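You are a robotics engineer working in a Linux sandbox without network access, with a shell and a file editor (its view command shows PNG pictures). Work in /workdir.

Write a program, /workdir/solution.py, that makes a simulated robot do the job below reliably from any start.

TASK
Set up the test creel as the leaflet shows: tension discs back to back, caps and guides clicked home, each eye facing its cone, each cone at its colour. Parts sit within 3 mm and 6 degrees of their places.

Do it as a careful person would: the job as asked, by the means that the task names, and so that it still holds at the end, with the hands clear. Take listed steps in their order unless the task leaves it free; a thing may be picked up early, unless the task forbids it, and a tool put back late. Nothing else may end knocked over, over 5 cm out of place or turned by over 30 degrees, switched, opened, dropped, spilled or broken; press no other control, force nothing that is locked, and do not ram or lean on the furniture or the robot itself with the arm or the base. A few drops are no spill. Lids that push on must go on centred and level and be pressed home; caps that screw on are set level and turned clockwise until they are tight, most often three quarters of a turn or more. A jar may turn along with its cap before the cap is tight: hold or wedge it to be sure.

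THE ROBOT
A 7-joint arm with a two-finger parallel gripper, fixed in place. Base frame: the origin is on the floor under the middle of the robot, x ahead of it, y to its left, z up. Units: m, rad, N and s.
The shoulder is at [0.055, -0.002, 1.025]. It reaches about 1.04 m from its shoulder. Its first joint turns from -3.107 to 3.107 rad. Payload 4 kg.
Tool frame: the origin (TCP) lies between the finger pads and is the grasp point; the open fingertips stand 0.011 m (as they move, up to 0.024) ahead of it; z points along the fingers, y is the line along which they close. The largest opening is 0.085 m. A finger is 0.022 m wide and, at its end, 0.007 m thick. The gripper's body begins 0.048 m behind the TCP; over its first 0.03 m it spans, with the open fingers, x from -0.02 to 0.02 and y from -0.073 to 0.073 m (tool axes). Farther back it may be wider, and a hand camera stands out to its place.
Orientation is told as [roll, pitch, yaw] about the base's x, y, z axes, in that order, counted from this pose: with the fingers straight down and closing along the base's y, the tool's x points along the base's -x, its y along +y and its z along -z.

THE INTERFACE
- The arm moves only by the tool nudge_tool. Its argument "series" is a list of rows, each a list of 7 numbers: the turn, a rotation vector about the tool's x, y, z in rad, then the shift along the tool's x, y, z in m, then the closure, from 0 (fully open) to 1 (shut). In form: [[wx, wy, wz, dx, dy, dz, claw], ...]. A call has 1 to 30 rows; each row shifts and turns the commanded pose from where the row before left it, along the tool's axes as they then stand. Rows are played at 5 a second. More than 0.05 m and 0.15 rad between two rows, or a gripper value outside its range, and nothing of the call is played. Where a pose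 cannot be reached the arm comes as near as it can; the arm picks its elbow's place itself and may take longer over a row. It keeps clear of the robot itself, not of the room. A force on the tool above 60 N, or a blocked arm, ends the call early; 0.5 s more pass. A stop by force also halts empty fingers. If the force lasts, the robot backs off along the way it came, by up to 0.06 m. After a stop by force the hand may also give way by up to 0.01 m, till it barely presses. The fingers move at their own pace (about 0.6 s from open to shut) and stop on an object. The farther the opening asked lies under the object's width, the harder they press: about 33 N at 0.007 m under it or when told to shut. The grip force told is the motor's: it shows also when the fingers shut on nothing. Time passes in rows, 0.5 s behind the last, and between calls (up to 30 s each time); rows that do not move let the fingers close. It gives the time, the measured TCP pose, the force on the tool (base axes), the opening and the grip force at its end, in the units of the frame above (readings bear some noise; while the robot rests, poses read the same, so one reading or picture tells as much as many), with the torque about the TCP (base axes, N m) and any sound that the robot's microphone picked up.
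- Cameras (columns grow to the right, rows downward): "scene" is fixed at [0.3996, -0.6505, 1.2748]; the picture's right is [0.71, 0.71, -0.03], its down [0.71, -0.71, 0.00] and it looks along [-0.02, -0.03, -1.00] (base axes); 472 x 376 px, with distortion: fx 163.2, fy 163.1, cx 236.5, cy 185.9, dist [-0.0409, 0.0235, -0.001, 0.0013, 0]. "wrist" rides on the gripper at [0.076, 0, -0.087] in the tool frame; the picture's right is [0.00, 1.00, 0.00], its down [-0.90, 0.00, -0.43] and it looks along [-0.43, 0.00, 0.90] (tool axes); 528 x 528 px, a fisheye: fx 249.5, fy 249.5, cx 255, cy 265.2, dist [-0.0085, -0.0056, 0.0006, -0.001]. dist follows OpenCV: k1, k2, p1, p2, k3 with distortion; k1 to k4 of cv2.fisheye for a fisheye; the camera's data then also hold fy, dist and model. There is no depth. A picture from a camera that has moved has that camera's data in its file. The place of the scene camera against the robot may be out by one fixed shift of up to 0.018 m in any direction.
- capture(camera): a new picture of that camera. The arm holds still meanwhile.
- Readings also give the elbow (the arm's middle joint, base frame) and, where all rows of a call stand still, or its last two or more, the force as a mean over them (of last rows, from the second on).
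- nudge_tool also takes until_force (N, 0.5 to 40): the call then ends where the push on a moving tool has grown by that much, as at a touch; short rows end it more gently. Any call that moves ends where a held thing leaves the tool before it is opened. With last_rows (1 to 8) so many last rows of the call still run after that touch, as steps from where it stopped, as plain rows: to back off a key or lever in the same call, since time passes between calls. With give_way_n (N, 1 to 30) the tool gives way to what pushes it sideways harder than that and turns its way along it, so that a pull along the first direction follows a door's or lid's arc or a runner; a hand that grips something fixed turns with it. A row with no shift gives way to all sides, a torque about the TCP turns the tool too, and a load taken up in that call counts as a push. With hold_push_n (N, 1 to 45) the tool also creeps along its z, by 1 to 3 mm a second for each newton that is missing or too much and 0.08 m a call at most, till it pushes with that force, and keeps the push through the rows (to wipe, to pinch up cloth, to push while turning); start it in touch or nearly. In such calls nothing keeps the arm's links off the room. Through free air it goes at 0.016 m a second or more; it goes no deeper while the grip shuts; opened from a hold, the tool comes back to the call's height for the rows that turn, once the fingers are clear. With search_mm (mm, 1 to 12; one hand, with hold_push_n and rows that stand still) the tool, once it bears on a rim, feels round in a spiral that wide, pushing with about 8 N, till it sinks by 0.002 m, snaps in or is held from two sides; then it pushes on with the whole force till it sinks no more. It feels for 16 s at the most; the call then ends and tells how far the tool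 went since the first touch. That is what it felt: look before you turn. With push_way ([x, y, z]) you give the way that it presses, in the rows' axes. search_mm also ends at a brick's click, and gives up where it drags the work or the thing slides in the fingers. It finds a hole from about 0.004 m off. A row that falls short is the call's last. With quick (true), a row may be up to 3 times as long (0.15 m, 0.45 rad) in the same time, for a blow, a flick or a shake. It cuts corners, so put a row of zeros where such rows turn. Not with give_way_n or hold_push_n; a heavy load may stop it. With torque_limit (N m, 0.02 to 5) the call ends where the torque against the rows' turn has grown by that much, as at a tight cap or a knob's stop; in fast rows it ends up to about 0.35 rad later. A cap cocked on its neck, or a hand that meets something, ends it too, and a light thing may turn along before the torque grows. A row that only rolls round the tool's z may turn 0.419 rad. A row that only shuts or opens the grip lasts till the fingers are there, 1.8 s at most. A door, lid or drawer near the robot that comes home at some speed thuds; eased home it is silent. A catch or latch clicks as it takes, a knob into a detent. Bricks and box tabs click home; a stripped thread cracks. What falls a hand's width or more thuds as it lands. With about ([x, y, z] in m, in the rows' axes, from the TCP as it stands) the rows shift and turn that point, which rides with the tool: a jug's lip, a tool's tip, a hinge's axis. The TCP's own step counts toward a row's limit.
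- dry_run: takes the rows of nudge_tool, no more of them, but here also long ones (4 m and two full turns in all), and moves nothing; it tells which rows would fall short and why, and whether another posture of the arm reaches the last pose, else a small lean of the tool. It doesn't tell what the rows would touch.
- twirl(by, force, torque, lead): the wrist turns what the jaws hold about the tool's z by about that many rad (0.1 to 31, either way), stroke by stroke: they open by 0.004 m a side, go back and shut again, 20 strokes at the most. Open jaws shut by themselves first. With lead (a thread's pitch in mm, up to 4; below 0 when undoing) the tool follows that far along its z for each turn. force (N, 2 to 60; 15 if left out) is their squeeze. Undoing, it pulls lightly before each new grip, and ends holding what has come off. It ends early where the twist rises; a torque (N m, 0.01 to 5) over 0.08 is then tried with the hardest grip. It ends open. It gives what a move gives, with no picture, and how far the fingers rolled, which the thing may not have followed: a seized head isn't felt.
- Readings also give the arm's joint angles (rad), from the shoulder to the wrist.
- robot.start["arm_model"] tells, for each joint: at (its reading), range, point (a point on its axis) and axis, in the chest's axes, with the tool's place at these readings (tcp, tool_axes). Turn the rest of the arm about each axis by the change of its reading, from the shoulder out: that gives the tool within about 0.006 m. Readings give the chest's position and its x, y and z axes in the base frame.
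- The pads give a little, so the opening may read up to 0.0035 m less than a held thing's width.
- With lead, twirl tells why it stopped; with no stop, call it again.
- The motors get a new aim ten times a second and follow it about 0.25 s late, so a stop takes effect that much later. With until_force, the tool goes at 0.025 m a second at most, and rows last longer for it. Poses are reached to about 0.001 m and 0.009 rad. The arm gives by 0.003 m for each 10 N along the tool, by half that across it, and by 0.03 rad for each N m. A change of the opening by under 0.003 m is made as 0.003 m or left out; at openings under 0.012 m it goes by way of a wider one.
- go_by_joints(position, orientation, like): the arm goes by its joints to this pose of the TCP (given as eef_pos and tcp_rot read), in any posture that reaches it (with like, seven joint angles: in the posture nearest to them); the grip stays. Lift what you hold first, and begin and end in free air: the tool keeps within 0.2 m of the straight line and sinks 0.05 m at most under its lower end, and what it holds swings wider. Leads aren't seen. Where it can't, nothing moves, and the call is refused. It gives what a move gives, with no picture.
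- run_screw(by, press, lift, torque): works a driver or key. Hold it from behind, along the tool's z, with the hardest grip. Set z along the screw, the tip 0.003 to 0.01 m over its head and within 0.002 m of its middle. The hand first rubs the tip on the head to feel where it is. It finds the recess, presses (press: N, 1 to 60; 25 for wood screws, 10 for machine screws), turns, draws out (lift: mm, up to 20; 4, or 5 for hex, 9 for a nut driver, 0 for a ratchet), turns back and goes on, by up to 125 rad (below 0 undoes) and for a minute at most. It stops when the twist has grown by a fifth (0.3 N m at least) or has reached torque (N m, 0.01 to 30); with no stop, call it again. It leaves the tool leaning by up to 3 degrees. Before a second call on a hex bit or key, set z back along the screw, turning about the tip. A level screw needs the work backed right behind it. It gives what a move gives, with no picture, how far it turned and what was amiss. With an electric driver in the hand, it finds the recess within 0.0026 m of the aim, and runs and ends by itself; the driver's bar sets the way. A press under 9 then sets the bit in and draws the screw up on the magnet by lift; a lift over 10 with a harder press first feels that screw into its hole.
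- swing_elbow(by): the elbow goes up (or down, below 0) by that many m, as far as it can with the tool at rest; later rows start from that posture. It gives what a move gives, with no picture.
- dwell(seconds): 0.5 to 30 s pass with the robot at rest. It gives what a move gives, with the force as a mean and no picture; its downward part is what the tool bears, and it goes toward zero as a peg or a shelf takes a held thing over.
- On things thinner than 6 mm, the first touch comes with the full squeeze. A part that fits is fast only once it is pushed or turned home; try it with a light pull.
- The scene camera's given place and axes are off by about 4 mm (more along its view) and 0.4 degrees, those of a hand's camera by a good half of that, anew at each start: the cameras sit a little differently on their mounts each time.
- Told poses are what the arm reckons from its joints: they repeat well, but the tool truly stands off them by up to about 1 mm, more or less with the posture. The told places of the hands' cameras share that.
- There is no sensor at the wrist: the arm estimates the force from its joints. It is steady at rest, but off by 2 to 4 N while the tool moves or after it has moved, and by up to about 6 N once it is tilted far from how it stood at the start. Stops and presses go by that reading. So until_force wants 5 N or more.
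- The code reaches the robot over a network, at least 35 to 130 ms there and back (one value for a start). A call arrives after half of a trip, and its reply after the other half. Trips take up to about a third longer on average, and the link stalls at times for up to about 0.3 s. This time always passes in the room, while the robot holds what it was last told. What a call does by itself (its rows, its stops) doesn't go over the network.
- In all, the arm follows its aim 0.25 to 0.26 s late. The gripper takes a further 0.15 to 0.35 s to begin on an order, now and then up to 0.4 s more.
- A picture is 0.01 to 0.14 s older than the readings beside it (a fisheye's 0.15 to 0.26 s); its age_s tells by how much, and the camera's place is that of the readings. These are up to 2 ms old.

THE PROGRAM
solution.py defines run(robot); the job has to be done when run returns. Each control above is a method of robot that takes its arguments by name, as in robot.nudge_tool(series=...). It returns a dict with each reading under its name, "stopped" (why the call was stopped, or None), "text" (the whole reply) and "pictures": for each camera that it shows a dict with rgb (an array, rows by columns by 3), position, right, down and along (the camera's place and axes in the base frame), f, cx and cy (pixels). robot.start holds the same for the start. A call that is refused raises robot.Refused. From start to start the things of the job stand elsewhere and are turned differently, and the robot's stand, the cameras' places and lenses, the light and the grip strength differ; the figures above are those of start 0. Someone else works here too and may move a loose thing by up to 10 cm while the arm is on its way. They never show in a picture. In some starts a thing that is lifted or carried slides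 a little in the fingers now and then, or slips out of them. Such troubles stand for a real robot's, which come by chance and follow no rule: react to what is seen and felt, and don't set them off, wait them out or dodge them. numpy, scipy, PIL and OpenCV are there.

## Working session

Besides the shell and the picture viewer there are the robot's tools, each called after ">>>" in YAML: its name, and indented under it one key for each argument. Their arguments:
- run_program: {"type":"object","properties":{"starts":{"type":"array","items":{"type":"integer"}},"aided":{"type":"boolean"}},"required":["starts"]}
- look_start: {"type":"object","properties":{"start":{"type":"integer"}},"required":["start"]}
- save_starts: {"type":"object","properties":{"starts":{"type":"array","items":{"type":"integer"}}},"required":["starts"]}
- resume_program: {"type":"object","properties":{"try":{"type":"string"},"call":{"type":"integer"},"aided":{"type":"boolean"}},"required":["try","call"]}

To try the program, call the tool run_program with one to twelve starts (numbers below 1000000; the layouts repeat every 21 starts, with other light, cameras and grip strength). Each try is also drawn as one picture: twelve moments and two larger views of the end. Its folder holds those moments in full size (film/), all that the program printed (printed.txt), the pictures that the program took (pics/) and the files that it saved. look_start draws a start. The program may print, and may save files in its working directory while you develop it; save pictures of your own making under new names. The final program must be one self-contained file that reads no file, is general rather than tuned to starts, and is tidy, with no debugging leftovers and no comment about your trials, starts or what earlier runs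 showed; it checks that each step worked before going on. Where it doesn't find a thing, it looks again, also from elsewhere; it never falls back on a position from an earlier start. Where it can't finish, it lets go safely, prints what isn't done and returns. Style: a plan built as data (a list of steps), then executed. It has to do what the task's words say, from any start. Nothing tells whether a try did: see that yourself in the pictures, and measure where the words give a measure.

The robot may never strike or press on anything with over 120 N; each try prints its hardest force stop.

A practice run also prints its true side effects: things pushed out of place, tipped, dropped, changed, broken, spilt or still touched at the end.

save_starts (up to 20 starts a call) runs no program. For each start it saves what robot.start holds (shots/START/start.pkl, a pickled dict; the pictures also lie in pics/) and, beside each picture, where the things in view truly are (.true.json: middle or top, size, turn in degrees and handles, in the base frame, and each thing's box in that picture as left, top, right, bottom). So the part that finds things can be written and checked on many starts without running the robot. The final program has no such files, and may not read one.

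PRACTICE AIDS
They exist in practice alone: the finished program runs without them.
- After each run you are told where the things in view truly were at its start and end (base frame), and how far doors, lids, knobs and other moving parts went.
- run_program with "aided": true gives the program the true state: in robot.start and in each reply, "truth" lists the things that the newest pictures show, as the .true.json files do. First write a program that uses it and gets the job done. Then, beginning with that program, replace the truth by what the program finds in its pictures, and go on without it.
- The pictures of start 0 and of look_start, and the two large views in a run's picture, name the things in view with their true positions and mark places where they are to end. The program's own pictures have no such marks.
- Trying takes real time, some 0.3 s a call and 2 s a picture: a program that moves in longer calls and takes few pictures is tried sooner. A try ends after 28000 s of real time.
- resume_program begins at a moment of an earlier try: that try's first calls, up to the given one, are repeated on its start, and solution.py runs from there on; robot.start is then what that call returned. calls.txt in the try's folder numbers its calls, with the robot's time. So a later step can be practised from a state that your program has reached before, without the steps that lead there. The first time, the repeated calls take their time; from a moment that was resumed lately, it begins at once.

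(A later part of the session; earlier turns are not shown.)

```bash
cd /workdir && cat src/a_*.py src/b_*.py src/c_*.py src/d_*.py
```

```text
"""Sets up the test creel: discs, weights, caps, eye guides and cones, in the leaflet's order.

The hand camera does the measuring. It is calibrated on the creel itself; every part is found by fitting its outline
to the pictures, on the bench, again in the fingers, and a last time on its seat.
"""
from contextlib import suppress
from dataclasses import dataclass, field, replace
from functools import cached_property
from itertools import product
from operator import attrgetter, itemgetter
from typing import NamedTuple

import cv2
import numpy as np
from scipy import ndimage
from scipy.optimize import least_squares, linear_sum_assignment
from scipy.spatial import cKDTree
from scipy.spatial.transform import Rotation

MM = 0.001
UP = np.array([0.0, 0.0, 1.0])
USUAL_BENCH_HEIGHT = 0.74       # only seeds the search; the height is then measured on the creel

# The creel, from the middle of its top: x along the rows, y toward the guide sockets, z up.
BOARD_HALF = np.array([0.155, 0.100])
BOARD_THICKNESS = 0.014
LEFT, MIDDLE, RIGHT = COLUMNS = (0.1, 0.0, -0.1)
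SOCKET_ROW, POST_ROW, LABEL_ROW, PEG_ROW = 0.070, 0.012, -0.024, -0.062
SOCKET_TOP, SHOULDER_TOP, POST_TOP, PEG_TOP = 0.014, 0.016, 0.058, 0.065
BOSS_RADIUS = 0.0088
LABEL_HALF = np.array([0.0273, 0.0083])
CONE_COLOURS = ("yellow", "teal", "pink")

# Hue (middle and half range, in degrees) and least saturation, after white balance.
COLOURS = {"green": (152, 22, 0.12), "red": (358, 11, 0.48), "brass": (46, 11, 0.40), "wood": (33, 8, 0.30),
           "yellow": (51, 10, 0.35), "teal": (187, 13, 0.35), "pink": (338, 15, 0.14)}

first, by_score = itemgetter(0), attrgetter("score")


class Trouble(Exception):
    """A step did not work out as planned."""


class Lost(Trouble):
    """A part is not where it should be."""

    def __init__(self, message, place=None):
        super().__init__(message)
        self.place = place                  # where it was last, if that is known


# ---------------------------------------------------------------------------------------------------- geometry

def turn(vector):
    return cv2.Rodrigues(np.asarray(vector, float))[0]


def turn_vector(rotation):
    return Rotation.from_matrix(rotation).as_rotvec()


def spin(angle):
    return turn(angle * UP)


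def unit(vectors):
    return vectors / (np.linalg.norm(vectors, axis=-1, keepdims=True) + 1e-12)


def wrap(angle, period=2 * np.pi):
    return (angle + period / 2) % period - period / 2


def across(a, b):
    """Horizontal distance."""
    return np.linalg.norm(np.asarray(a)[..., :2] - np.asarray(b)[..., :2], axis=-1)


def passage(origins, ways, low, high):
    """How far along rays they enter and leave a box; one that misses it leaves first. Coordinates run down."""
    a, b = (low - origins) / (ways + 1e-12), (high - origins) / (ways + 1e-12)
    return np.minimum(a, b).max(0), np.maximum(a, b).min(0)


@dataclass(frozen=True, eq=False)
class Pose:
    p: np.ndarray
    R: np.ndarray = field(default_factory=lambda: np.eye(3))

    def __call__(self, points):
        return np.asarray(points) @ self.R.T + self.p

    def __matmul__(self, other):
        return Pose(self(other.p), self.R @ other.R)

    def inverse(self):
        return Pose(-self.p @ self.R, self.R.T)

    def local(self, points):
        return (np.asarray(points) - self.p) @ self.R

    def shifted(self, by):
        return Pose(self.p + by, self.R)

    @property
    def yaw(self):
        return np.arctan2(self.R[1, 0], self.R[0, 0])


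def circle(centre, radius, count, first=(1, 0, 0), second=(0, 1, 0)):
    """Edge samples of a circle: rows of point and tangent."""
    angle = np.linspace(0, 2 * np.pi, count, endpoint=False)[:, None]
    cos, sin = np.cos(angle), np.sin(angle)
    return np.hstack([centre + radius * (cos * first + sin * second), cos * second - sin * first])


def line(start, end, spacing):
    """Edge samples of a straight line: rows of point and tangent."""
    start, way = np.asarray(start, float), np.subtract(end, start)
    count = max(1, round(np.linalg.norm(way) / spacing))
    share = (np.arange(count)[:, None] + 0.5) / count
    return np.hstack([start + share * way, np.tile(unit(way), (count, 1))])


def rectangle(centre, half, spacing):
    corners = [np.add(centre, [sx * half[0], sy * half[1], 0]) for sx, sy in ((1, 1), (-1, 1), (-1, -1), (1, -1))]
    return np.vstack([line(corners[i - 1], corners[i], spacing) for i in range(4)])


class Grid:
    """A level raster in a frame: columns grow with its x, rows with its y."""

    def __init__(self, frame, half, cell):
        self.frame, self.half, self.cell = frame, np.asarray(half, float), cell
        self.shape = tuple(np.ceil(2 * self.half[::-1] / cell - 1e-6).astype(int))

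    def point(self, rows, columns):
        return self.frame(np.stack([columns, rows, 0 * rows], -1) * self.cell - [*self.half, 0])

    @property
    def points(self):
        return self.point(*np.indices(self.shape))

    def pixel(self, points):
        return (self.frame.local(points)[..., :2] + self.half) / self.cell

    def index(self, points):
        return tuple(self.pixel(points)[:, ::-1].round().astype(int).clip(0, np.subtract(self.shape, 1)).T)


# ---------------------------------------------------------------------------------------------------- the hand

FULL_OPENING = 0.085
NOTHING_HELD = 0.003
FINGER_HALF_WIDTH = 0.011
UPPER_ARM, FOREARM = 0.421, 0.314
WRIST_BEND, WRIST_TWIST = 1.9, 2.75
WRIST_LENGTH = 0.31             # from the TCP back to the wrist's centre
WRIST_REACH = 0.715             # from the shoulder, with the elbow still a little bent
CAMERA_MOUNT = Pose(np.array([0.0757, 0.0, -0.087]), turn([0, -0.4447, 0]) @ spin(np.pi / 2))


def tip_ahead(opening):
    """How far the fingertips stand ahead of the TCP; they swing on links."""
    link = 0.05715
    return 0.0243 - link + np.sqrt(link ** 2 - (opening / 2 - 0.0056) ** 2)


def hand_boxes(opening):
    """The hand as boxes (low corner, high corner) in the tool frame; the two fingers come first."""
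    tip, inner = tip_ahead(opening), opening / 2
    sided = [((-FINGER_HALF_WIDTH, inner, tip - 0.038), (FINGER_HALF_WIDTH, inner + 0.008, tip)),
             ((-0.008, inner + 0.007, tip - 0.040), (0.008, inner + 0.015, tip - 0.004)),
             ((-0.019, inner, tip - 0.062), (0.019, inner + 0.034, tip - 0.038)),
             ((-0.020, inner / 2, -0.085), (0.020, 0.066 + opening / 12, tip - 0.056))]
    boxes = []
    for (x0, y0, z0), (x1, y1, z1) in sided:
        boxes += [((x0, y0, z0), (x1, y1, z1)), ((x0, -y1, z0), (x1, -y0, z1))]
    boxes += [((-0.020, -0.040, -0.085), (0.020, 0.040, -0.048)),       # palm
              ((-0.054, -0.045, -0.360), (0.042, 0.045, -0.082)),       # body and wrist
              ((0.040, -0.018, -0.125), (0.096, 0.018, -0.080)),        # camera
              ((0.040, -0.050, -0.190), (0.092, 0.050, -0.125))]        # sensor head
    return np.array(boxes)


@dataclass(frozen=True, eq=False)
class Hold:
    """A pose of the tool: the camera points to `yaw`; `tilt` leans the fingertips that way, `roll` sideways."""
    p: np.ndarray
    yaw: float
    tilt: float = 0.0
    roll: float = 0.0

    @classmethod
    def of(cls, pose):
        yaw, pitch, roll = Rotation.from_matrix(pose.R).as_euler("ZYX")
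        return cls(pose.p, yaw, -pitch, wrap(roll - np.pi))

    @cached_property
    def pose(self):
        return Pose(self.p, spin(self.yaw) @ turn([0, -self.tilt, 0]) @ turn([np.pi + self.roll, 0, 0]))

    @property
    def angles(self):
        return np.array([self.yaw, self.tilt, self.roll])

    def shifted(self, by):
        return replace(self, p=self.p + by)

    def drawn_back(self, rise):
        """The hold lifted along the finger pads."""
        closing = self.pose.R[:, 1]
        way = UP - closing[2] * closing
        return self.shifted(rise * way / way[2])

    def at_height(self, z):
        return self.shifted((z - self.p[2]) * UP)

    def with_camera_at(self, point):
        return self.shifted(point - self.pose(CAMERA_MOUNT.p))

    def toward(self, other, share):
        return Hold(self.p + share * (other.p - self.p), *(self.angles + share * (other.angles - self.angles)))

    def gaps(self, opening, points):
        """The least distance of these points from the fingers, and from the rest of the hand."""
        local = self.pose.local(points).astype(np.float32)
        local = local[(np.abs(local - [0.02, 0, -0.17]) < [0.115, 0.105, 0.225]).all(1)].T.copy()
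        gaps = [np.maximum(low - local, local - high).max(0).min(initial=0.03)
                for low, high in hand_boxes(opening)[..., None]]
        return min(gaps[:4]), min(gaps[4:])

    def lows(self, opening):
        """The height of the lowest point of the fingers, and of the rest of the hand."""
        lows = self.p[2] + (hand_boxes(opening) * self.pose.R[2]).min(1).sum(1)
        return lows[:4].min(), lows[4:].min()

    def lift_over(self, opening, points, margins):
        """How far the hand has to rise to pass over the points with these margins."""
        origins, down, lift = self.pose.local(points).T.copy(), -self.pose.R[2, :, None], -np.inf
        for low, high in hand_boxes(opening)[..., None]:
            enter, leave = passage(origins, down, low - margins, high + margins)
            lift = leave[enter < leave].max(initial=lift)
        return lift


# ---------------------------------------------------------------------------------------------------- pictures

def white_balance(rgb):
    """Channel gains that make the picture's many grey surfaces neutral and light."""
    pixels = rgb[::3, ::3].reshape(-1, 3).astype(np.float32)
    pixels = pixels[(pixels.min(1) > 70) & (pixels.max(1) < 245)]
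    gains = np.ones(3, np.float32)
    for limit in (0.22, 0.12, 0.07):
        balanced = pixels * gains
        grey = pixels[np.ptp(balanced, axis=1) < limit * balanced.max(1)]
        if len(grey) > 100:
            gains = 1 / np.median(grey / grey.mean(1, keepdims=True), axis=0)
    return gains * np.float32(190 / np.percentile(pixels, 70))


def sample(image, pixels):
    """The image's values at fractional pixel places."""
    flat = np.asarray(pixels, np.float32).reshape(len(pixels), -1, 2)
    values = cv2.remap(image, flat, None, cv2.INTER_CUBIC, borderMode=cv2.BORDER_REPLICATE)
    return values.reshape(pixels.shape[:-1] + image.shape[2:])


def colour_mask(rgb, colour):
    hue, saturation, value = cv2.split(cv2.cvtColor(np.float32(rgb), cv2.COLOR_RGB2HSV))
    if colour == "black":
        return (value < 115) & (saturation * value < 24)
    if colour == "grey":
        return (value > 60) & (saturation < 0.14)
    middle, spread, least = COLOURS[colour]
    return (np.abs(wrap(hue - middle, 360)) < spread) & (saturation > least) & (value > 25)


class View:
    """A picture with its camera. One of the hand camera also knows the tool's pose and the fingers' opening."""

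    def __init__(self, picture, gains, opening=None, mount=np.zeros(6)):
        axes = np.array([picture[name] for name in ("right", "down", "along")], float)
        self.told = Pose(np.array(picture["position"], float), turn(turn_vector(axes.T)))
        self.opening, self.tool = opening, None if opening is None else self.told @ CAMERA_MOUNT.inverse()
        self.raw, self.gains = np.ascontiguousarray(picture["rgb"], np.uint8), gains
        self.focal = np.array([picture["f"], picture.get("fy", picture["f"])])
        self.centre = np.array([picture["cx"], picture["cy"]])
        self.dist = np.asarray(picture.get("dist", np.zeros(5)), float)
        self.fisheye = picture.get("model") == "fisheye"
        self.remount(mount)

    def remount(self, mount):
        """Corrects the camera's told place by a shift and a turn in its own axes."""
        self.position = self.told(mount[:3])
        self.axes = turn(mount[3:]) @ self.told.R.T

    def colours(self, pixels):
        return sample(self.raw, pixels) * self.gains

    def mask(self, colour, window=np.s_[:, :]):
        return colour_mask(cv2.GaussianBlur(self.raw[window] * self.gains, (0, 0), 0.7), colour)

    def _stretch(self, angle):
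        return np.polyval([*self.dist[3::-1], 1], angle ** 2)

    def project(self, points):
        x, y, z = np.moveaxis((points - self.position) @ self.axes.T, -1, 0)
        if self.fisheye:
            radius = np.hypot(x, y) + 1e-12
            angle = np.arctan2(radius, z)
            scale = angle * self._stretch(angle) / radius
            u, v = x * scale, y * scale
        else:
            k1, k2, p1, p2, k3 = self.dist
            x, y = x / np.maximum(z, 1e-3), y / np.maximum(z, 1e-3)
            r2 = x * x + y * y
            scale = 1 + r2 * (k1 + r2 * (k2 + r2 * k3))
            u = x * scale + 2 * p1 * x * y + p2 * (r2 + 2 * x * x)
            v = y * scale + 2 * p2 * x * y + p1 * (r2 + 2 * y * y)
        return np.stack([u, v], -1) * self.focal + self.centre

    def on_level(self, pixels, z):
        """Where the hand camera's rays through these pixels meet the level z."""
        flat = (pixels - self.centre) / self.focal
        angle = radius = np.linalg.norm(flat, axis=-1, keepdims=True)
        for _ in range(4):
            angle = radius / self._stretch(angle)
        ray = np.concatenate([unit(flat) * np.sin(angle), np.cos(angle)], -1) @ self.axes
        return self.position + ray * (z - self.position[2]) / np.minimum(ray[..., 2:], -1e-3)

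    def sees(self, points, margin=0.001):
        """Which points lie in the picture and are not hidden by the hand."""
        pixels = self.project(points)
        seen = unit(points - self.position) @ self.axes[2] > (0.52 if self.fisheye else 0.42)
        seen &= ((pixels > 3) & (pixels < np.array(self.raw.shape[1::-1]) - 4)).all(-1)
        if self.tool is not None:
            eye = self.tool.local(self.position)[:, None]
            ways = self.tool.local(points[seen]).T.copy() - eye
            free = np.ones(ways.shape[1], bool)
            for low, high in hand_boxes(self.opening)[:-2, ..., None]:
                enter, leave = passage(eye, ways, low - margin, high + margin)
                free &= np.maximum(enter, 0) > np.minimum(leave, 1)
            seen[seen] = free
        return seen

    def plan(self, grid):
        """The picture as laid on a level grid, and where it is valid."""
        bands = np.array_split(grid.points, 8)
        return (np.vstack([np.uint8(self.colours(self.project(band).clip(-9, 999)).clip(0, 255)) for band in bands]),
                np.vstack([self.sees(band, 0.004) for band in bands]))

    def trace(self, edges):
        """Edge samples as pixels with their unit normals."""
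        pixels = self.project(edges[:, :3])
        along = unit(self.project(edges[:, :3] + 1e-4 * edges[:, 3:]) - pixels)
        return pixels, along[:, ::-1] * [1, -1]

    def edge_match(self, pixels, normals):
        """For each pixel, from -1 to 1, how clearly an edge with this normal runs through it."""
        tangents = normals[:, ::-1] * [1, -1]
        a, b, c, d = (np.log(self.colours(pixels + step) + 40) for step in (normals, -normals, tangents, -tangents))
        crossing, running = ((a - b) ** 2).mean(-1), ((c - d) ** 2).mean(-1)
        return (crossing - 2 * running) / (crossing + 2 * running + 0.08 ** 2)

    def nearest_edges(self, pixels, normals, reach, signed=False):
        """For each pixel, the offset along its normal to the clearest edge within reach, and that edge's contrast.

        With `signed`, only edges count that turn whiter along the normal.
        """
        step, gap = 0.25, 6
        offsets = np.arange(-reach - 1, reach + 1 + step / 2, step)
        profile = self.colours(pixels[:, None] + offsets[:, None] * normals[:, None])
        if signed:
            white = profile.min(2)
            contrast = (white[:, gap:] - white[:, :-gap]) / 150
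        else:
            profile = np.log(profile + 40)
            contrast = np.sqrt(((profile[:, gap:] - profile[:, :-gap]) ** 2).mean(2))
        before, here, after = contrast[:, :-2], contrast[:, 1:-1], contrast[:, 2:]
        offsets = offsets[gap // 2 + 1:-gap // 2 - 1]
        peaks = np.where((here >= before) & (here > after), here, 0)
        pick = np.arange(len(pixels)), (peaks * np.exp(-0.5 * (offsets / (0.7 * reach)) ** 2)).argmax(1)
        bend = np.minimum(before[pick] - 2 * here[pick] + after[pick], -1e-9)
        return offsets[pick[1]] + step * np.clip(0.5 * (before[pick] - after[pick]) / bend, -1, 1), peaks[pick]


LEAST_CONTRAST = 0.05
EDGE_NOISE = 0.6                # px


def placed(edges, pose):
    return np.hstack([pose(edges[:, :3]), edges[:, 3:] @ pose.R.T])


def fit_edges(views, outline, arrange, spread, reaches, start=None, signed=False):
    """Finds the values that lay an outline on the edges in the pictures.

    `arrange(values)` gives the outline's pose, `outline(view, pose)` its edge samples in that view. The values are
    expected within `spread` of zero. Returns them with the share of samples that met an edge.
    """
    spread = np.asarray(spread, float)
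    scaled = np.zeros(len(spread)) if start is None else start / spread
    support = 0.0
    for reach in reaches:
        pose, matches, total = arrange(scaled * spread), [], 0
        for view in views:
            edges = outline(view, pose)
            edges = edges[view.sees(pose(edges[:, :3]))]
            if len(edges):
                pixels, normals = view.trace(placed(edges, pose))
                offsets, contrast = view.nearest_edges(pixels, normals, reach, signed)
                clear = contrast > LEAST_CONTRAST
                matches.append((view, edges[clear, :3], (pixels + offsets[:, None] * normals)[clear], normals[clear]))
                total += len(edges)
        if sum(len(match[1]) for match in matches) < 12:
            return scaled * spread, 0.0

        def misses(trial):
            moved = arrange(trial * spread)
            miss = np.concatenate([((view.project(moved(points)) - found) * normals).sum(1)
                                   for view, points, found, normals in matches])
            return miss - miss.clip(-1, 1).mean() if signed else miss       # blur widens all white marks alike

        def residuals(trial):
            miss, soft = misses(trial), max(reach / 3, 0.5)
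            return np.r_[np.sign(miss) * soft * np.sqrt(np.log1p((miss / soft) ** 2)) / EDGE_NOISE, trial]

        scaled = least_squares(residuals, scaled, method="lm", ftol=1e-4, max_nfev=12 * (len(spread) + 1)).x
        support = np.sum(np.abs(misses(scaled)) < 0.8) / total
    return scaled * spread, support


# ---------------------------------------------------------------------------------------------------- the creel

def board_candidates(views, z):
    """Poses of green patches of the board's size, the likeliest first."""
    grid = Grid(Pose(z * UP), (1.1, 1.1), 0.005)
    green = np.zeros(grid.shape, np.float32)
    for view in views:
        rgb, valid = view.plan(grid)
        green += colour_mask(rgb, "green") & valid
    green = cv2.GaussianBlur(np.sqrt(green / len(views)), (0, 0), 1)
    around = Grid(Pose(0 * UP), (0.2201, 0.2201), grid.cell).points
    best, best_angle = np.zeros((2, *grid.shape))
    for angle in np.radians(np.arange(0, 180, 3)):
        outside = (np.abs(around @ spin(angle))[..., :2] - BOARD_HALF).max(2)
        board, band = outside < 0, (outside > 0.01) & (outside < 0.04)
        score = cv2.filter2D(green, -1, board / board.sum() - 2.5 * band / band.sum())
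        best_angle[score > best], best = angle, np.maximum(best, score)
    best[across(grid.points, 0 * UP) > 0.9] = 0
    found = []
    while best.max() > 0.2:
        peak = np.unravel_index(best.argmax(), best.shape)
        found.append(Pose(grid.point(*peak), spin(best_angle[peak])))
        best[across(grid.points, found[-1].p) < 0.2] = 0
    return found


def board_marks(sockets=COLUMNS):
    """Edges of the creel that are white on their inner side: the labels' borders and the tops of empty sockets."""
    labels = [rectangle([x, LABEL_ROW, 0], LABEL_HALF, 0.004) for x in COLUMNS]
    return np.vstack(labels + [circle([x, SOCKET_ROW, SOCKET_TOP], BOSS_RADIUS, 20) for x in sockets])


def nudged(pose, values):
    """The pose shifted by three values and turned about the vertical by a fourth."""
    return Pose(pose.p + values[:3], spin(values[3]) @ pose.R)


def recognise_board(view, guess):
    """The creel's pose in one picture from above, or None if the green patch does not bear its marks."""
    rim, marks = rectangle(np.zeros(3), BOARD_HALF - 0.0005, 0.008), board_marks()
    values, _ = fit_edges([view], lambda *_: rim, lambda v: nudged(guess, v), (0.02, 0.02, 0.02, 0.1), (12, 8, 4, 2))
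    fits = []
    for half_turn in (0, np.pi):
        rough = nudged(guess, values + [0, 0, 0, half_turn])
        fine, support = fit_edges([view], lambda *_: marks, lambda v: nudged(rough, v), (0.003, 0.003, 0.005, 0.02),
                                  (3, 2, 1.5), signed=True)
        fits.append((support, nudged(rough, fine)))
    support, board = max(fits, key=lambda fit: fit[0])
    return board if support > 0.55 else None


def calibrate(views, guess, mount, reaches):
    """Fits the creel's pose and the hand camera's mounting error together. Returns both, and the fit's support."""
    marks = board_marks()

    def arrange(values):
        for view in views:
            view.remount(values[4:])
        return nudged(guess, values)

    spread = (0.01, 0.01, 0.01, 0.03) + (0.003,) * 3 + (0.008,) * 3
    values, support = fit_edges(views, lambda *_: marks, arrange, spread, reaches, np.r_[np.zeros(4), mount], True)
    return arrange(values), values[4:], support


def label_columns(views, board):
    """The column of each colour, read from the labels."""
    def share(colour, x):
        spots = board(line([x - 0.02, LABEL_ROW, 0], [x + 0.02, LABEL_ROW, 0], 0.002)[:, :3])
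        found = 0
        for view in views:
            u, v = view.project(spots[view.sees(spots)]).round().astype(int).T
            found += view.mask(colour)[v, u].sum()
        return found

    _, order = linear_sum_assignment([[-share(colour, x) for x in COLUMNS] for colour in CONE_COLOURS])
    return {colour: COLUMNS[index] for colour, index in zip(CONE_COLOURS, order)}
```

```bash
cd /workdir && cat src/e_*.py src/f_*.py
```

```text
# ---------------------------------------------------------------------------------------------------- the parts

@dataclass(frozen=True, eq=False)
class Kind:
    """A kind of part, standing on its base. Measures are in millimetres."""
    name: str
    colour: str
    profile: tuple              # corners (radius, height) of the section that is turned about its axis
    plate: tuple = None         # a flat plate on top of that: bottom, top, half width, half thickness
    eye: tuple = None           # the ring on both faces of the plate: height, radius

    @cached_property
    def creases(self):
        edges = [circle(z * MM * UP, r * MM, int(np.clip(3.5 * r, 20, 48))) for r, z in self.profile if r > 0]
        if self.plate:
            z0, z1, wide, thick = np.multiply(self.plate, MM)
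            edges += [rectangle(z * UP, (wide, thick), 2 * MM) for z in (z0, z1)]
            edges += [line([x, y, z0], [x, y, z1], 3 * MM) for x in (-wide, wide) for y in (-thick, thick)]
            edges += [circle(np.array([0, y, self.eye[0] * MM]), self.eye[1] * MM, 32, second=(0, 0, 1))
                      for y in (-thick, thick)]
        return np.vstack(edges)

    @cached_property
    def height(self):
        return self.creases[:, 2].max()

    @cached_property
    def radius(self):
        return self.creases[:, 0].max()

    @cached_property
    def walls(self):
        corners = np.multiply(self.profile, MM)
        return [(*a, *b) for a, b in zip(corners, corners[1:]) if b[1] - a[1] > 3.5 * MM]

    @cached_property
    def surface(self):
        rings = [circle((z0 + up * (z1 - z0)) * UP, r0 + up * (r1 - r0), 16)
                 for r0, z0, r1, z1 in self.walls for up in np.arange(0, 1, 0.01 / (z1 - z0))[1:]]
        return np.vstack([self.creases[::2], *rings])[:, :3]

    @cached_property
    def section(self):
        """The profile less a thin skin, in cells of a tenth of a millimetre; rows are heights."""
        image = cv2.fillPoly(np.zeros((1100, 300), np.uint8), [np.int32(np.multiply(self.profile, 10) + [0, 10])], 1)
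        return cv2.erode(image, np.ones((5, 5), np.uint8)) > 0

    def hides(self, points, eye, depth=None):
        """Which points the part hides from the eye; all in the part's frame."""
        steps = np.geomspace(0.8 * MM, depth or self.height + 2 * self.radius, 32)[:, None, None]
        x, y, z = np.moveaxis((points + steps * unit(eye - points)) / MM, -1, 0)
        inside = self.section[np.int32(10 * z + 10).clip(0, 1099), np.int32(10 * np.hypot(x, y)).clip(0, 299)]
        if self.plate:
            z0, z1, wide, thick = np.subtract(self.plate, 0.25)
            inside |= (z > z0) & (z < z1) & (np.abs(x) < wide) & (np.abs(y) < thick)
        return inside.any(0)

    def outline(self, view, pose):
        """The part's visible edge samples, in its own frame."""
        eye = pose.local(view.position)
        edges, bearing = [self.creases], np.arctan2(eye[1], eye[0])
        for r0, z0, r1, z1 in self.walls:
            cosine = (r0 + (r1 - r0) * (eye[2] - z0) / (z1 - z0)) / (np.hypot(*eye[:2]) + 1e-9)
            if abs(cosine) < 0.8:
                for angle in bearing + np.arccos(cosine) * np.array([-1, 1]):
                    out = np.array([np.cos(angle), np.sin(angle), 0])
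                    edges.append(line(r0 * out + z0 * UP, r1 * out + z1 * UP, 3 * MM))
        edges = np.vstack(edges)
        return edges[~self.hides(edges[:, :3], eye)]


DISC = Kind("tension disc", "grey", ((4.7, 0), (17, 0), (17, 9), (15.5, 9), (12.5, 1.5), (4.7, 1.5)))
WEIGHT = Kind("tension weight", "brass", ((5, 0), (11, 0), (11, 17), (5, 17)))
CAP = Kind("post cap", "red", ((4.5, 0), (9, 0), (9, 13), (6, 16), (0, 16), (0, 9)))
GUIDE = Kind("eye guide", "black", ((0, 0), (3.8, 0), (3.8, 12), (9, 12), (9, 17), (0, 17)), (17, 48, 11, 3.5), (35.5, 8))
CONE_PROFILE = ((7, 0), (25, 0), (25, 4), (23, 4), (16, 92), (10.5, 92), (10.5, 104), (7, 104))
CONES = {colour: Kind(colour + " cone", colour, CONE_PROFILE) for colour in CONE_COLOURS}


# ---------------------------------------------------------------------------------------------------- finding things

class Overhead:
    """A picture of the hand camera, redrawn as if it looked straight down."""

    def __init__(self, view, bench):
        self.view, self.eye = view, view.position
        self.range = self.eye[2] - bench.p[2]
        self.grid = Grid(Pose(self.eye - self.range * UP, bench.R), [1.25 * self.range] * 2, self.range / 200)
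        self.rgb, self.valid = view.plan(self.grid)

    def slope(self):
        grey = cv2.GaussianBlur(np.log(self.rgb.mean(2, np.float32) + 40), (0, 0), 0.6)
        return (cv2.Sobel(grey, -1, 1, 0) + 1j * cv2.Sobel(grey, -1, 0, 1)) / 8

    def scale(self, z):
        """How much larger than life things on this level are drawn."""
        return self.range / (self.eye[2] - z)

    def onto(self, grid, image):
        """Lays an image that belongs to this picture on a grid of any level."""
        scale = self.scale(grid.frame.p[2])
        corner = self.grid.pixel(self.eye + scale * (grid.point(0, 0) - self.eye))
        matrix = np.c_[np.eye(2) * scale * grid.cell / self.grid.cell, corner]
        return cv2.warpAffine(np.float32(image * self.valid), matrix, grid.shape[::-1],
                              flags=cv2.INTER_LINEAR | cv2.WARP_INVERSE_MAP)

    def rings(self, radius):
        """How well the edges round each place form a circle of this radius."""
        reach = int(radius / self.grid.cell) + 3
        place = np.arange(-reach, reach + 1) + 1j * np.arange(-reach, reach + 1)[:, None]
        band = np.exp(-0.5 * ((np.abs(place) - radius / self.grid.cell) / 0.6) ** 2)
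        kernel = band / band.sum() * np.exp(2j * np.angle(place))
        slope = self.slope()
        edges = np.tanh(np.abs(slope) / 0.04) * (slope / (np.abs(slope) + 1e-9)) ** 2
        return cv2.filter2D(edges.real, -1, kernel.real) + cv2.filter2D(edges.imag, -1, kernel.imag)

    def traces(self, kind):
        """What a part of this kind shows whichever way it lies: its colour, or just edges if it is grey."""
        return np.abs(self.slope()) > 0.03 if kind is DISC else colour_mask(self.rgb, kind.colour)


def agreement(overheads, grid, image):
    """For each cell of the grid, the mean of `image(overhead)` over the pictures that show it."""
    votes = sum(top.onto(grid, image(top)) for top in overheads)
    return votes / np.maximum(sum(top.onto(grid, 1) for top in overheads), 2.5)


def peaks(grid, score, apart, least):
    """The scores and places of a map's peaks, the highest first."""
    found = np.nonzero((score == ndimage.maximum_filter(score, round(2 * apart / grid.cell))) & (score > least))
    return sorted(zip(score[found], grid.point(*found)), key=first, reverse=True)


def relief(top, other):
    """Points on the edges in one picture, placed in space by matching it with another from the same height."""
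    base = top.grid.frame.local(other.eye)[:2] / top.grid.cell
    strength = np.abs((top.slope() * np.conj(complex(*unit(base)))).real)
    chosen = (strength > 0.025) & (strength > 0.8 * ndimage.maximum_filter(strength, 3))
    chosen = np.nonzero(chosen & ndimage.binary_erosion(top.valid, iterations=3))
    fixed, moving = (each.rgb * each.valid[..., None] for each in (top, other))
    scales, costs = np.arange(0.2, 3.0, 0.7 / np.linalg.norm(base)), []
    for scale in scales:
        moved = cv2.warpAffine(moving, np.c_[np.eye(2), base * scale], fixed.shape[1::-1])
        difference = cv2.cvtColor(cv2.absdiff(moved, fixed), cv2.COLOR_RGB2GRAY).clip(0, 40)
        costs.append(cv2.boxFilter(difference, cv2.CV_32F, (7, 7))[chosen])
    best, least = np.argmin(costs, 0), np.min(costs, 0)
    rival = np.where(np.abs(np.arange(len(scales))[:, None] - best) > 6, costs, np.inf).min(0)
    sure = (least < 0.65 * rival) & (least < 14)
    return top.eye + (top.grid.point(*chosen)[sure] - top.eye) / scales[best[sure], None]


def standing_points(overheads, bench):
    """Points on whatever stands on the bench, where two pairs of pictures agree on them."""
    clouds = [relief(a, b) for a, b in zip(overheads, overheads[1:]) if abs(a.range - b.range) < 0.005]
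    clouds = [cloud[cloud[:, 2] > bench.p[2] + 0.02] for cloud in clouds]
    points = np.vstack(clouds)
    points = points[sum(cKDTree(cloud).query(points)[0] < 0.006 for cloud in clouds) >= 2]
    return points[cKDTree(points).query_ball_point(points, 0.015, return_length=True) >= 8]


class Heights:
    """How high things stand on the bench, with the gaps between measured points filled in."""

    def __init__(self, points, bench):
        self.grid = Grid(bench, (0.8, 0.6), 7 * MM)
        self.image = np.zeros(self.grid.shape, np.float32)
        np.maximum.at(self.image, self.grid.index(points), points[:, 2])
        self.image = cv2.morphologyEx(self.image, cv2.MORPH_CLOSE, cv2.getStructuringElement(cv2.MORPH_ELLIPSE, (9, 9)))
        patches, _ = ndimage.label(self.image, np.ones((3, 3)))
        self.image *= np.bincount(patches.ravel())[patches] >= 14          # smaller patches are mismatches
        self.widened = cv2.dilate(self.image, None)

    def covers(self, points):
        return self.widened[self.grid.index(points)] > points[:, 2]

    def tops(self):
        return np.dstack([self.grid.points[..., :2], self.image])[self.image > 0]

    def columns(self):
        tops = self.tops()
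        points = np.vstack([tops - depth * UP for depth in np.arange(0, 0.4, 0.015)])
        return points[points[:, 2] > self.grid.frame.p[2]]


@dataclass(eq=False)
class Part:
    kind: Kind
    pose: Pose
    score: float = 1.0
    inspected: bool = False     # from close by and from several sides

    @property
    def middle(self):
        return self.pose(self.kind.height / 2 * UP)

    @property
    def surface(self):
        return self.pose(self.kind.surface)

    @property
    def level(self):
        """Whether it stands on one of its ends."""
        return abs(self.pose.R[2, 2]) > 0.99

    def moved(self, shift, twist):
        """Its pose after a shift and a turn about its middle."""
        return Pose(self.middle + shift, turn(twist)) @ self.pose.shifted(-self.middle)


def flipped(kind, pose):
    """The pose of a part that fills the same space the other way up."""
    return pose @ Pose(kind.height * UP, np.diag([1.0, -1.0, -1.0]))


def resting(kind, rotation, spot):
    """The pose of a part, turned so, that rests on the spot's level with its middle over the spot."""
    middle = rotation @ (kind.height / 2 * UP)
    return Pose(spot - np.r_[middle[:2], (kind.surface @ rotation[2]).min()], rotation)


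def colour_match(view, kind, pose):
    """How much more of the part's colour lies inside its silhouette than just round it."""
    pixels = view.project(pose(kind.creases[:, :3]))
    low = np.maximum(pixels.min(0).astype(int) - 8, 0)
    high = np.minimum(pixels.max(0).astype(int) + 9, view.raw.shape[1::-1])
    if (high <= low).any():
        return 0.0
    coloured = view.mask(kind.colour, np.s_[low[1]:high[1], low[0]:high[0]])
    inside = np.zeros(coloured.shape, np.uint8)
    cv2.fillConvexPoly(inside, cv2.convexHull(np.int32(16 * (pixels - low))), 1, shift=4)
    distance = cv2.distanceTransform(1 - inside, cv2.DIST_L2, 3)
    around = (distance > 2) & (distance < 7)
    return (coloured * inside).sum() / (inside.sum() + 1) - (coloured & around).sum() / (around.sum() + 1)


def edge_scores(view, kind, pose, shifts=np.zeros((1, 3))):
    """How well the part's outline lies on the picture's edges, for each of these small shifts."""
    edges = placed(kind.outline(view, pose), pose)
    edges = edges[view.sees(edges[:, :3])]
    if len(edges) < 12:
        return np.zeros(len(shifts))
    (pixels, normals), middle = view.trace(edges), edges[:, :3].mean(0)
    return view.edge_match(pixels + (view.project(middle + shifts) - view.project(middle))[:, None], normals).mean(1)


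def likeness(view, kind, pose):
    """From 0 to 1, how much the picture shows this part in this pose, by its edges and its colour."""
    score = max(0.0, edge_scores(view, kind, pose)[0])
    return score if kind is DISC else np.sqrt(score * max(0.0, colour_match(view, kind, pose)))


def typical(scores):
    """The mean over several pictures, less the worst third, where something may stand in the way."""
    return np.mean(np.sort(scores)[len(scores) // 3:])


def scored(views, kind, pose):
    return Part(kind, pose, typical([likeness(view, kind, pose) for view in views]))


def fit_part(views, kind, guesses, within):
    """The part that fits best `within` a distance across from one of the guessed poses."""
    step = min(np.linalg.norm(view.position - guesses[0].p) / view.focal[0] for view in views)
    shifts = Grid(Pose(0 * UP), (within, within), max(step, within / 8)).points.reshape(-1, 3)
    scores = np.array([sum(edge_scores(view, kind, guess, shifts) for view in views) for guess in guesses])
    which, where = np.unravel_index(scores.argmax(), scores.shape)
    guess = guesses[which].shifted(shifts[where])
    spread = (3 * MM, 3 * MM, 0.5 * MM if len(views) > 1 else 1e-5, 1e-3 if Part(kind, guess).level and kind is not GUIDE else 0.2)
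    pose = nudged(guess, fit_edges(views, kind.outline, lambda v: nudged(guess, v), spread, (2.5, 1.5))[0])
    return scored(views, kind, pose)


def hole_shade(view, disc):
    """How much darker than its surroundings a disc's hole is. Back up, the hole opens on the shade under the cup."""
    def brightness(radius, rise):
        ring = circle(disc.middle + rise * UP, radius, 24)[:, :3]
        return np.median(np.log(view.colours(view.project(ring)).mean(1) + 40))

    return brightness(24 * MM, -4.5 * MM) - brightness(1.5 * MM, 3.5 * MM)


def fit_disc(views, base, within):
    """The disc that lies on this spot, with the side up that the pictures show."""
    cup_up = fit_part(views, DISC, [Pose(base)], within)
    back_up = fit_part(views, DISC, [flipped(DISC, Pose(base))], within)
    shade = np.median([hole_shade(view, back_up) for view in views])
    disc = back_up if shade + 2 * (back_up.score - cup_up.score) > 0.78 else cup_up
    disc.info = (cup_up.score, back_up.score, shade) #dev
    return disc


def spots(overheads, kind, grid):
    """The places on the grid's level that look like an upright part of this kind, the likeliest first."""
    if kind is DISC:
        score, least = agreement(overheads, grid, lambda top: top.rings(kind.radius * top.scale(grid.frame.p[2]))), 0.3
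    else:
        share, size = agreement(overheads, grid, lambda top: top.traces(kind)), kind.radius / grid.cell
        near, far = (cv2.GaussianBlur(share ** 2, (0, 0), blur) for blur in (size / 2, 2 * size))
        score, least = near - far, 0.05
    return [spot for _, spot in peaks(grid, score, 1.2 * kind.radius, least)]


def new_spots(before, overheads, kind, area, half, vacant):
    """The `vacant` places that show traces of a part which were not there before, the likeliest first."""
    found = []
    for level in (0.008, 0.022, 0.04):
        grid = Grid(area.shifted(level * UP), half, 2 * MM)
        old, new = (agreement(each, grid, lambda top: top.traces(kind)) for each in (before, overheads))
        gain = (new - cv2.dilate(old, None) - 0.25).clip(0) * vacant(grid.points)
        found += peaks(grid, cv2.GaussianBlur(gain, (0, 0), 0.7 * kind.radius / grid.cell), 0.03, 0.01)
    spots = []
    for _, spot in sorted(found, key=first, reverse=True):
        if all(across(spot, other) > 0.02 + kind.height / 2 for other in spots):
            spots.append(spot)
    return spots


def clear_views(overheads, point, above, heights):
    """The pictures that show a point with nothing in the way from this height up, the nearest first."""
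    def clear(view):
        levels = np.arange(above, view.position[2], 0.008)[:, None]
        sight = point + (view.position - point) * (levels - point[2]) / (view.position[2] - point[2])
        return not heights.covers(sight).any() and view.sees(point[None], 0.012)[0]

    views = sorted((top.view for top in overheads), key=lambda view: np.linalg.norm(view.position - point))
    return [view for view in views[:12] if clear(view)][:5]


RACK_SEAT = 0.010


def find_upright(overheads, kind, area, half, heights, possible):
    """The parts of this kind that stand upright on `possible` spots within `half` of the middle of an area."""
    level = {DISC: 1.0, GUIDE: 0.6}.get(kind, 0.5) * kind.height
    grid = Grid(area.shifted((level + RACK_SEAT * (kind is GUIDE)) * UP), half, 2 * MM)
    found = []
    for spot in filter(possible, spots(overheads, kind, grid)):
        poses = standing_poses(kind, spot - level * UP)
        views = clear_views(overheads, spot, poses[0].p[2] + kind.height + 0.025, heights)
        if len(views) >= 2 and kind is DISC:
            found.append(fit_disc(views, poses[0].p, 3 * MM))
        elif len(views) >= 2 and typical([colour_match(view, kind, poses[0]) for view in views]) > 0.12:
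            found.append(fit_part(views, kind, poses, 0.7 * kind.radius))
    return found


def refit(views, part, reaches=(3, 1.5)):
    """The part, fitted to several pictures with its whole pose free."""
    values, _ = fit_edges(views, part.kind.outline, lambda v: part.moved(v[:3], v[3:]), (3 * MM,) * 3 + (0.1,) * 3, reaches)
    return scored(views, part.kind, part.moved(values[:3], values[3:]))


def attitudes(kind):
    """Turns that cover the ways in which a fallen part may lie."""
    leans = {GUIDE: range(54, 130, 15), WEIGHT: range(0, 91, 15)}.get(kind, range(0, 181, 15))
    return [spin(way) @ turn([lean, 0, 0]) @ spin(roll) for lean in np.radians(leans)
            for way in np.linspace(0, 2 * np.pi, max(1, round(36 * np.sin(lean))), endpoint=False)
            for roll in ((0, np.pi / 2) if kind is GUIDE else (0,))]


def fit_fallen(views, kind, spot):
    """The part that lies near this spot, whichever way."""
    guesses = [resting(kind, rotation, spot) for rotation in attitudes(kind)]
    if kind is not DISC:
        within = 4 * MM + kind.height / 3
        shifts = Grid(Pose(0 * UP), (within, within), within / 7).points.reshape(-1, 3)
        inner = 0.9 * kind.surface[::3] + 0.05 * kind.height * UP
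        fill = np.zeros((len(guesses), len(shifts)))
        for view in views:
            mask = cv2.GaussianBlur(np.float32(view.mask(kind.colour)), (0, 0), 2)
            moves = view.project(spot + shifts) - view.project(spot)
            fill += [sample(mask, view.project(guess(inner)) + moves[:, None]).mean(1) for guess in guesses]
        guesses = [guess.shifted(shifts[best]) for guess, best in zip(guesses, fill.argmax(1))]
        guesses = sorted(guesses, key=lambda pose: -sum(colour_match(view, kind, pose) for view in views))
        guesses = guesses[:6 if kind.height > 0.06 else 45 if kind is GUIDE else None]
    shifts = Grid(Pose(0 * UP), (3.6 * MM, 3.6 * MM), 1.2 * MM).points.reshape(-1, 3)
    scores = np.array([sum(edge_scores(view, kind, guess, shifts) for view in views[:4]) for guess in guesses])
    reaches = (10, 6, 3, 1.5) if kind.height > 0.06 else (3, 2, 1.5)
    ranked = [Part(kind, guesses[i].shifted(shifts[scores[i].argmax()])) for i in np.argsort(-scores.max(1))]
    lying = [part for part in ranked[5:] if abs(part.pose.R[2, 2]) < 0.2]
    fits = sorted((refit(views, part, reaches) for part in ranked[:5] + lying[:6]), key=by_score)
    return max([fits[-1], *(refit(views, part) for part in fits[-4:])], key=by_score)


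def fit_anyhow(views, kind, spot, floors):
    """Ways in which a part near this spot may lie on one of the floors, fallen or level."""
    floors = [np.r_[spot[:2], floor] for floor in floors]
    fits = [fit_fallen(views, kind, base) for base in floors]
    middle = max(fits, key=by_score).middle
    for part in fits:
        part.score -= 0.06 * (abs(part.pose.R[2, 2]) > 0.93)        # a slight lean is unlikely
    for base in [*floors, *(np.r_[middle[:2], base[2]] for base in floors)]:
        if kind is DISC:
            fits.append(fit_disc(views, base, 8 * MM))
        else:
            fits.append(fit_part(views, kind, standing_poses(kind, base), kind.radius))
        if kind is GUIDE:
            fits.append(fit_part(views, kind, standing_poses(kind, base + RACK_SEAT * UP), kind.radius))
        if kind is CAP:
            fits.append(fit_part(views, kind, [flipped(CAP, Pose(base))], kind.radius))
    return fits


def standing_poses(kind, base):
    return [Pose(base, spin(yaw)) for yaw in np.radians(np.arange(0, 180 if kind is GUIDE else 1, 15))]
```

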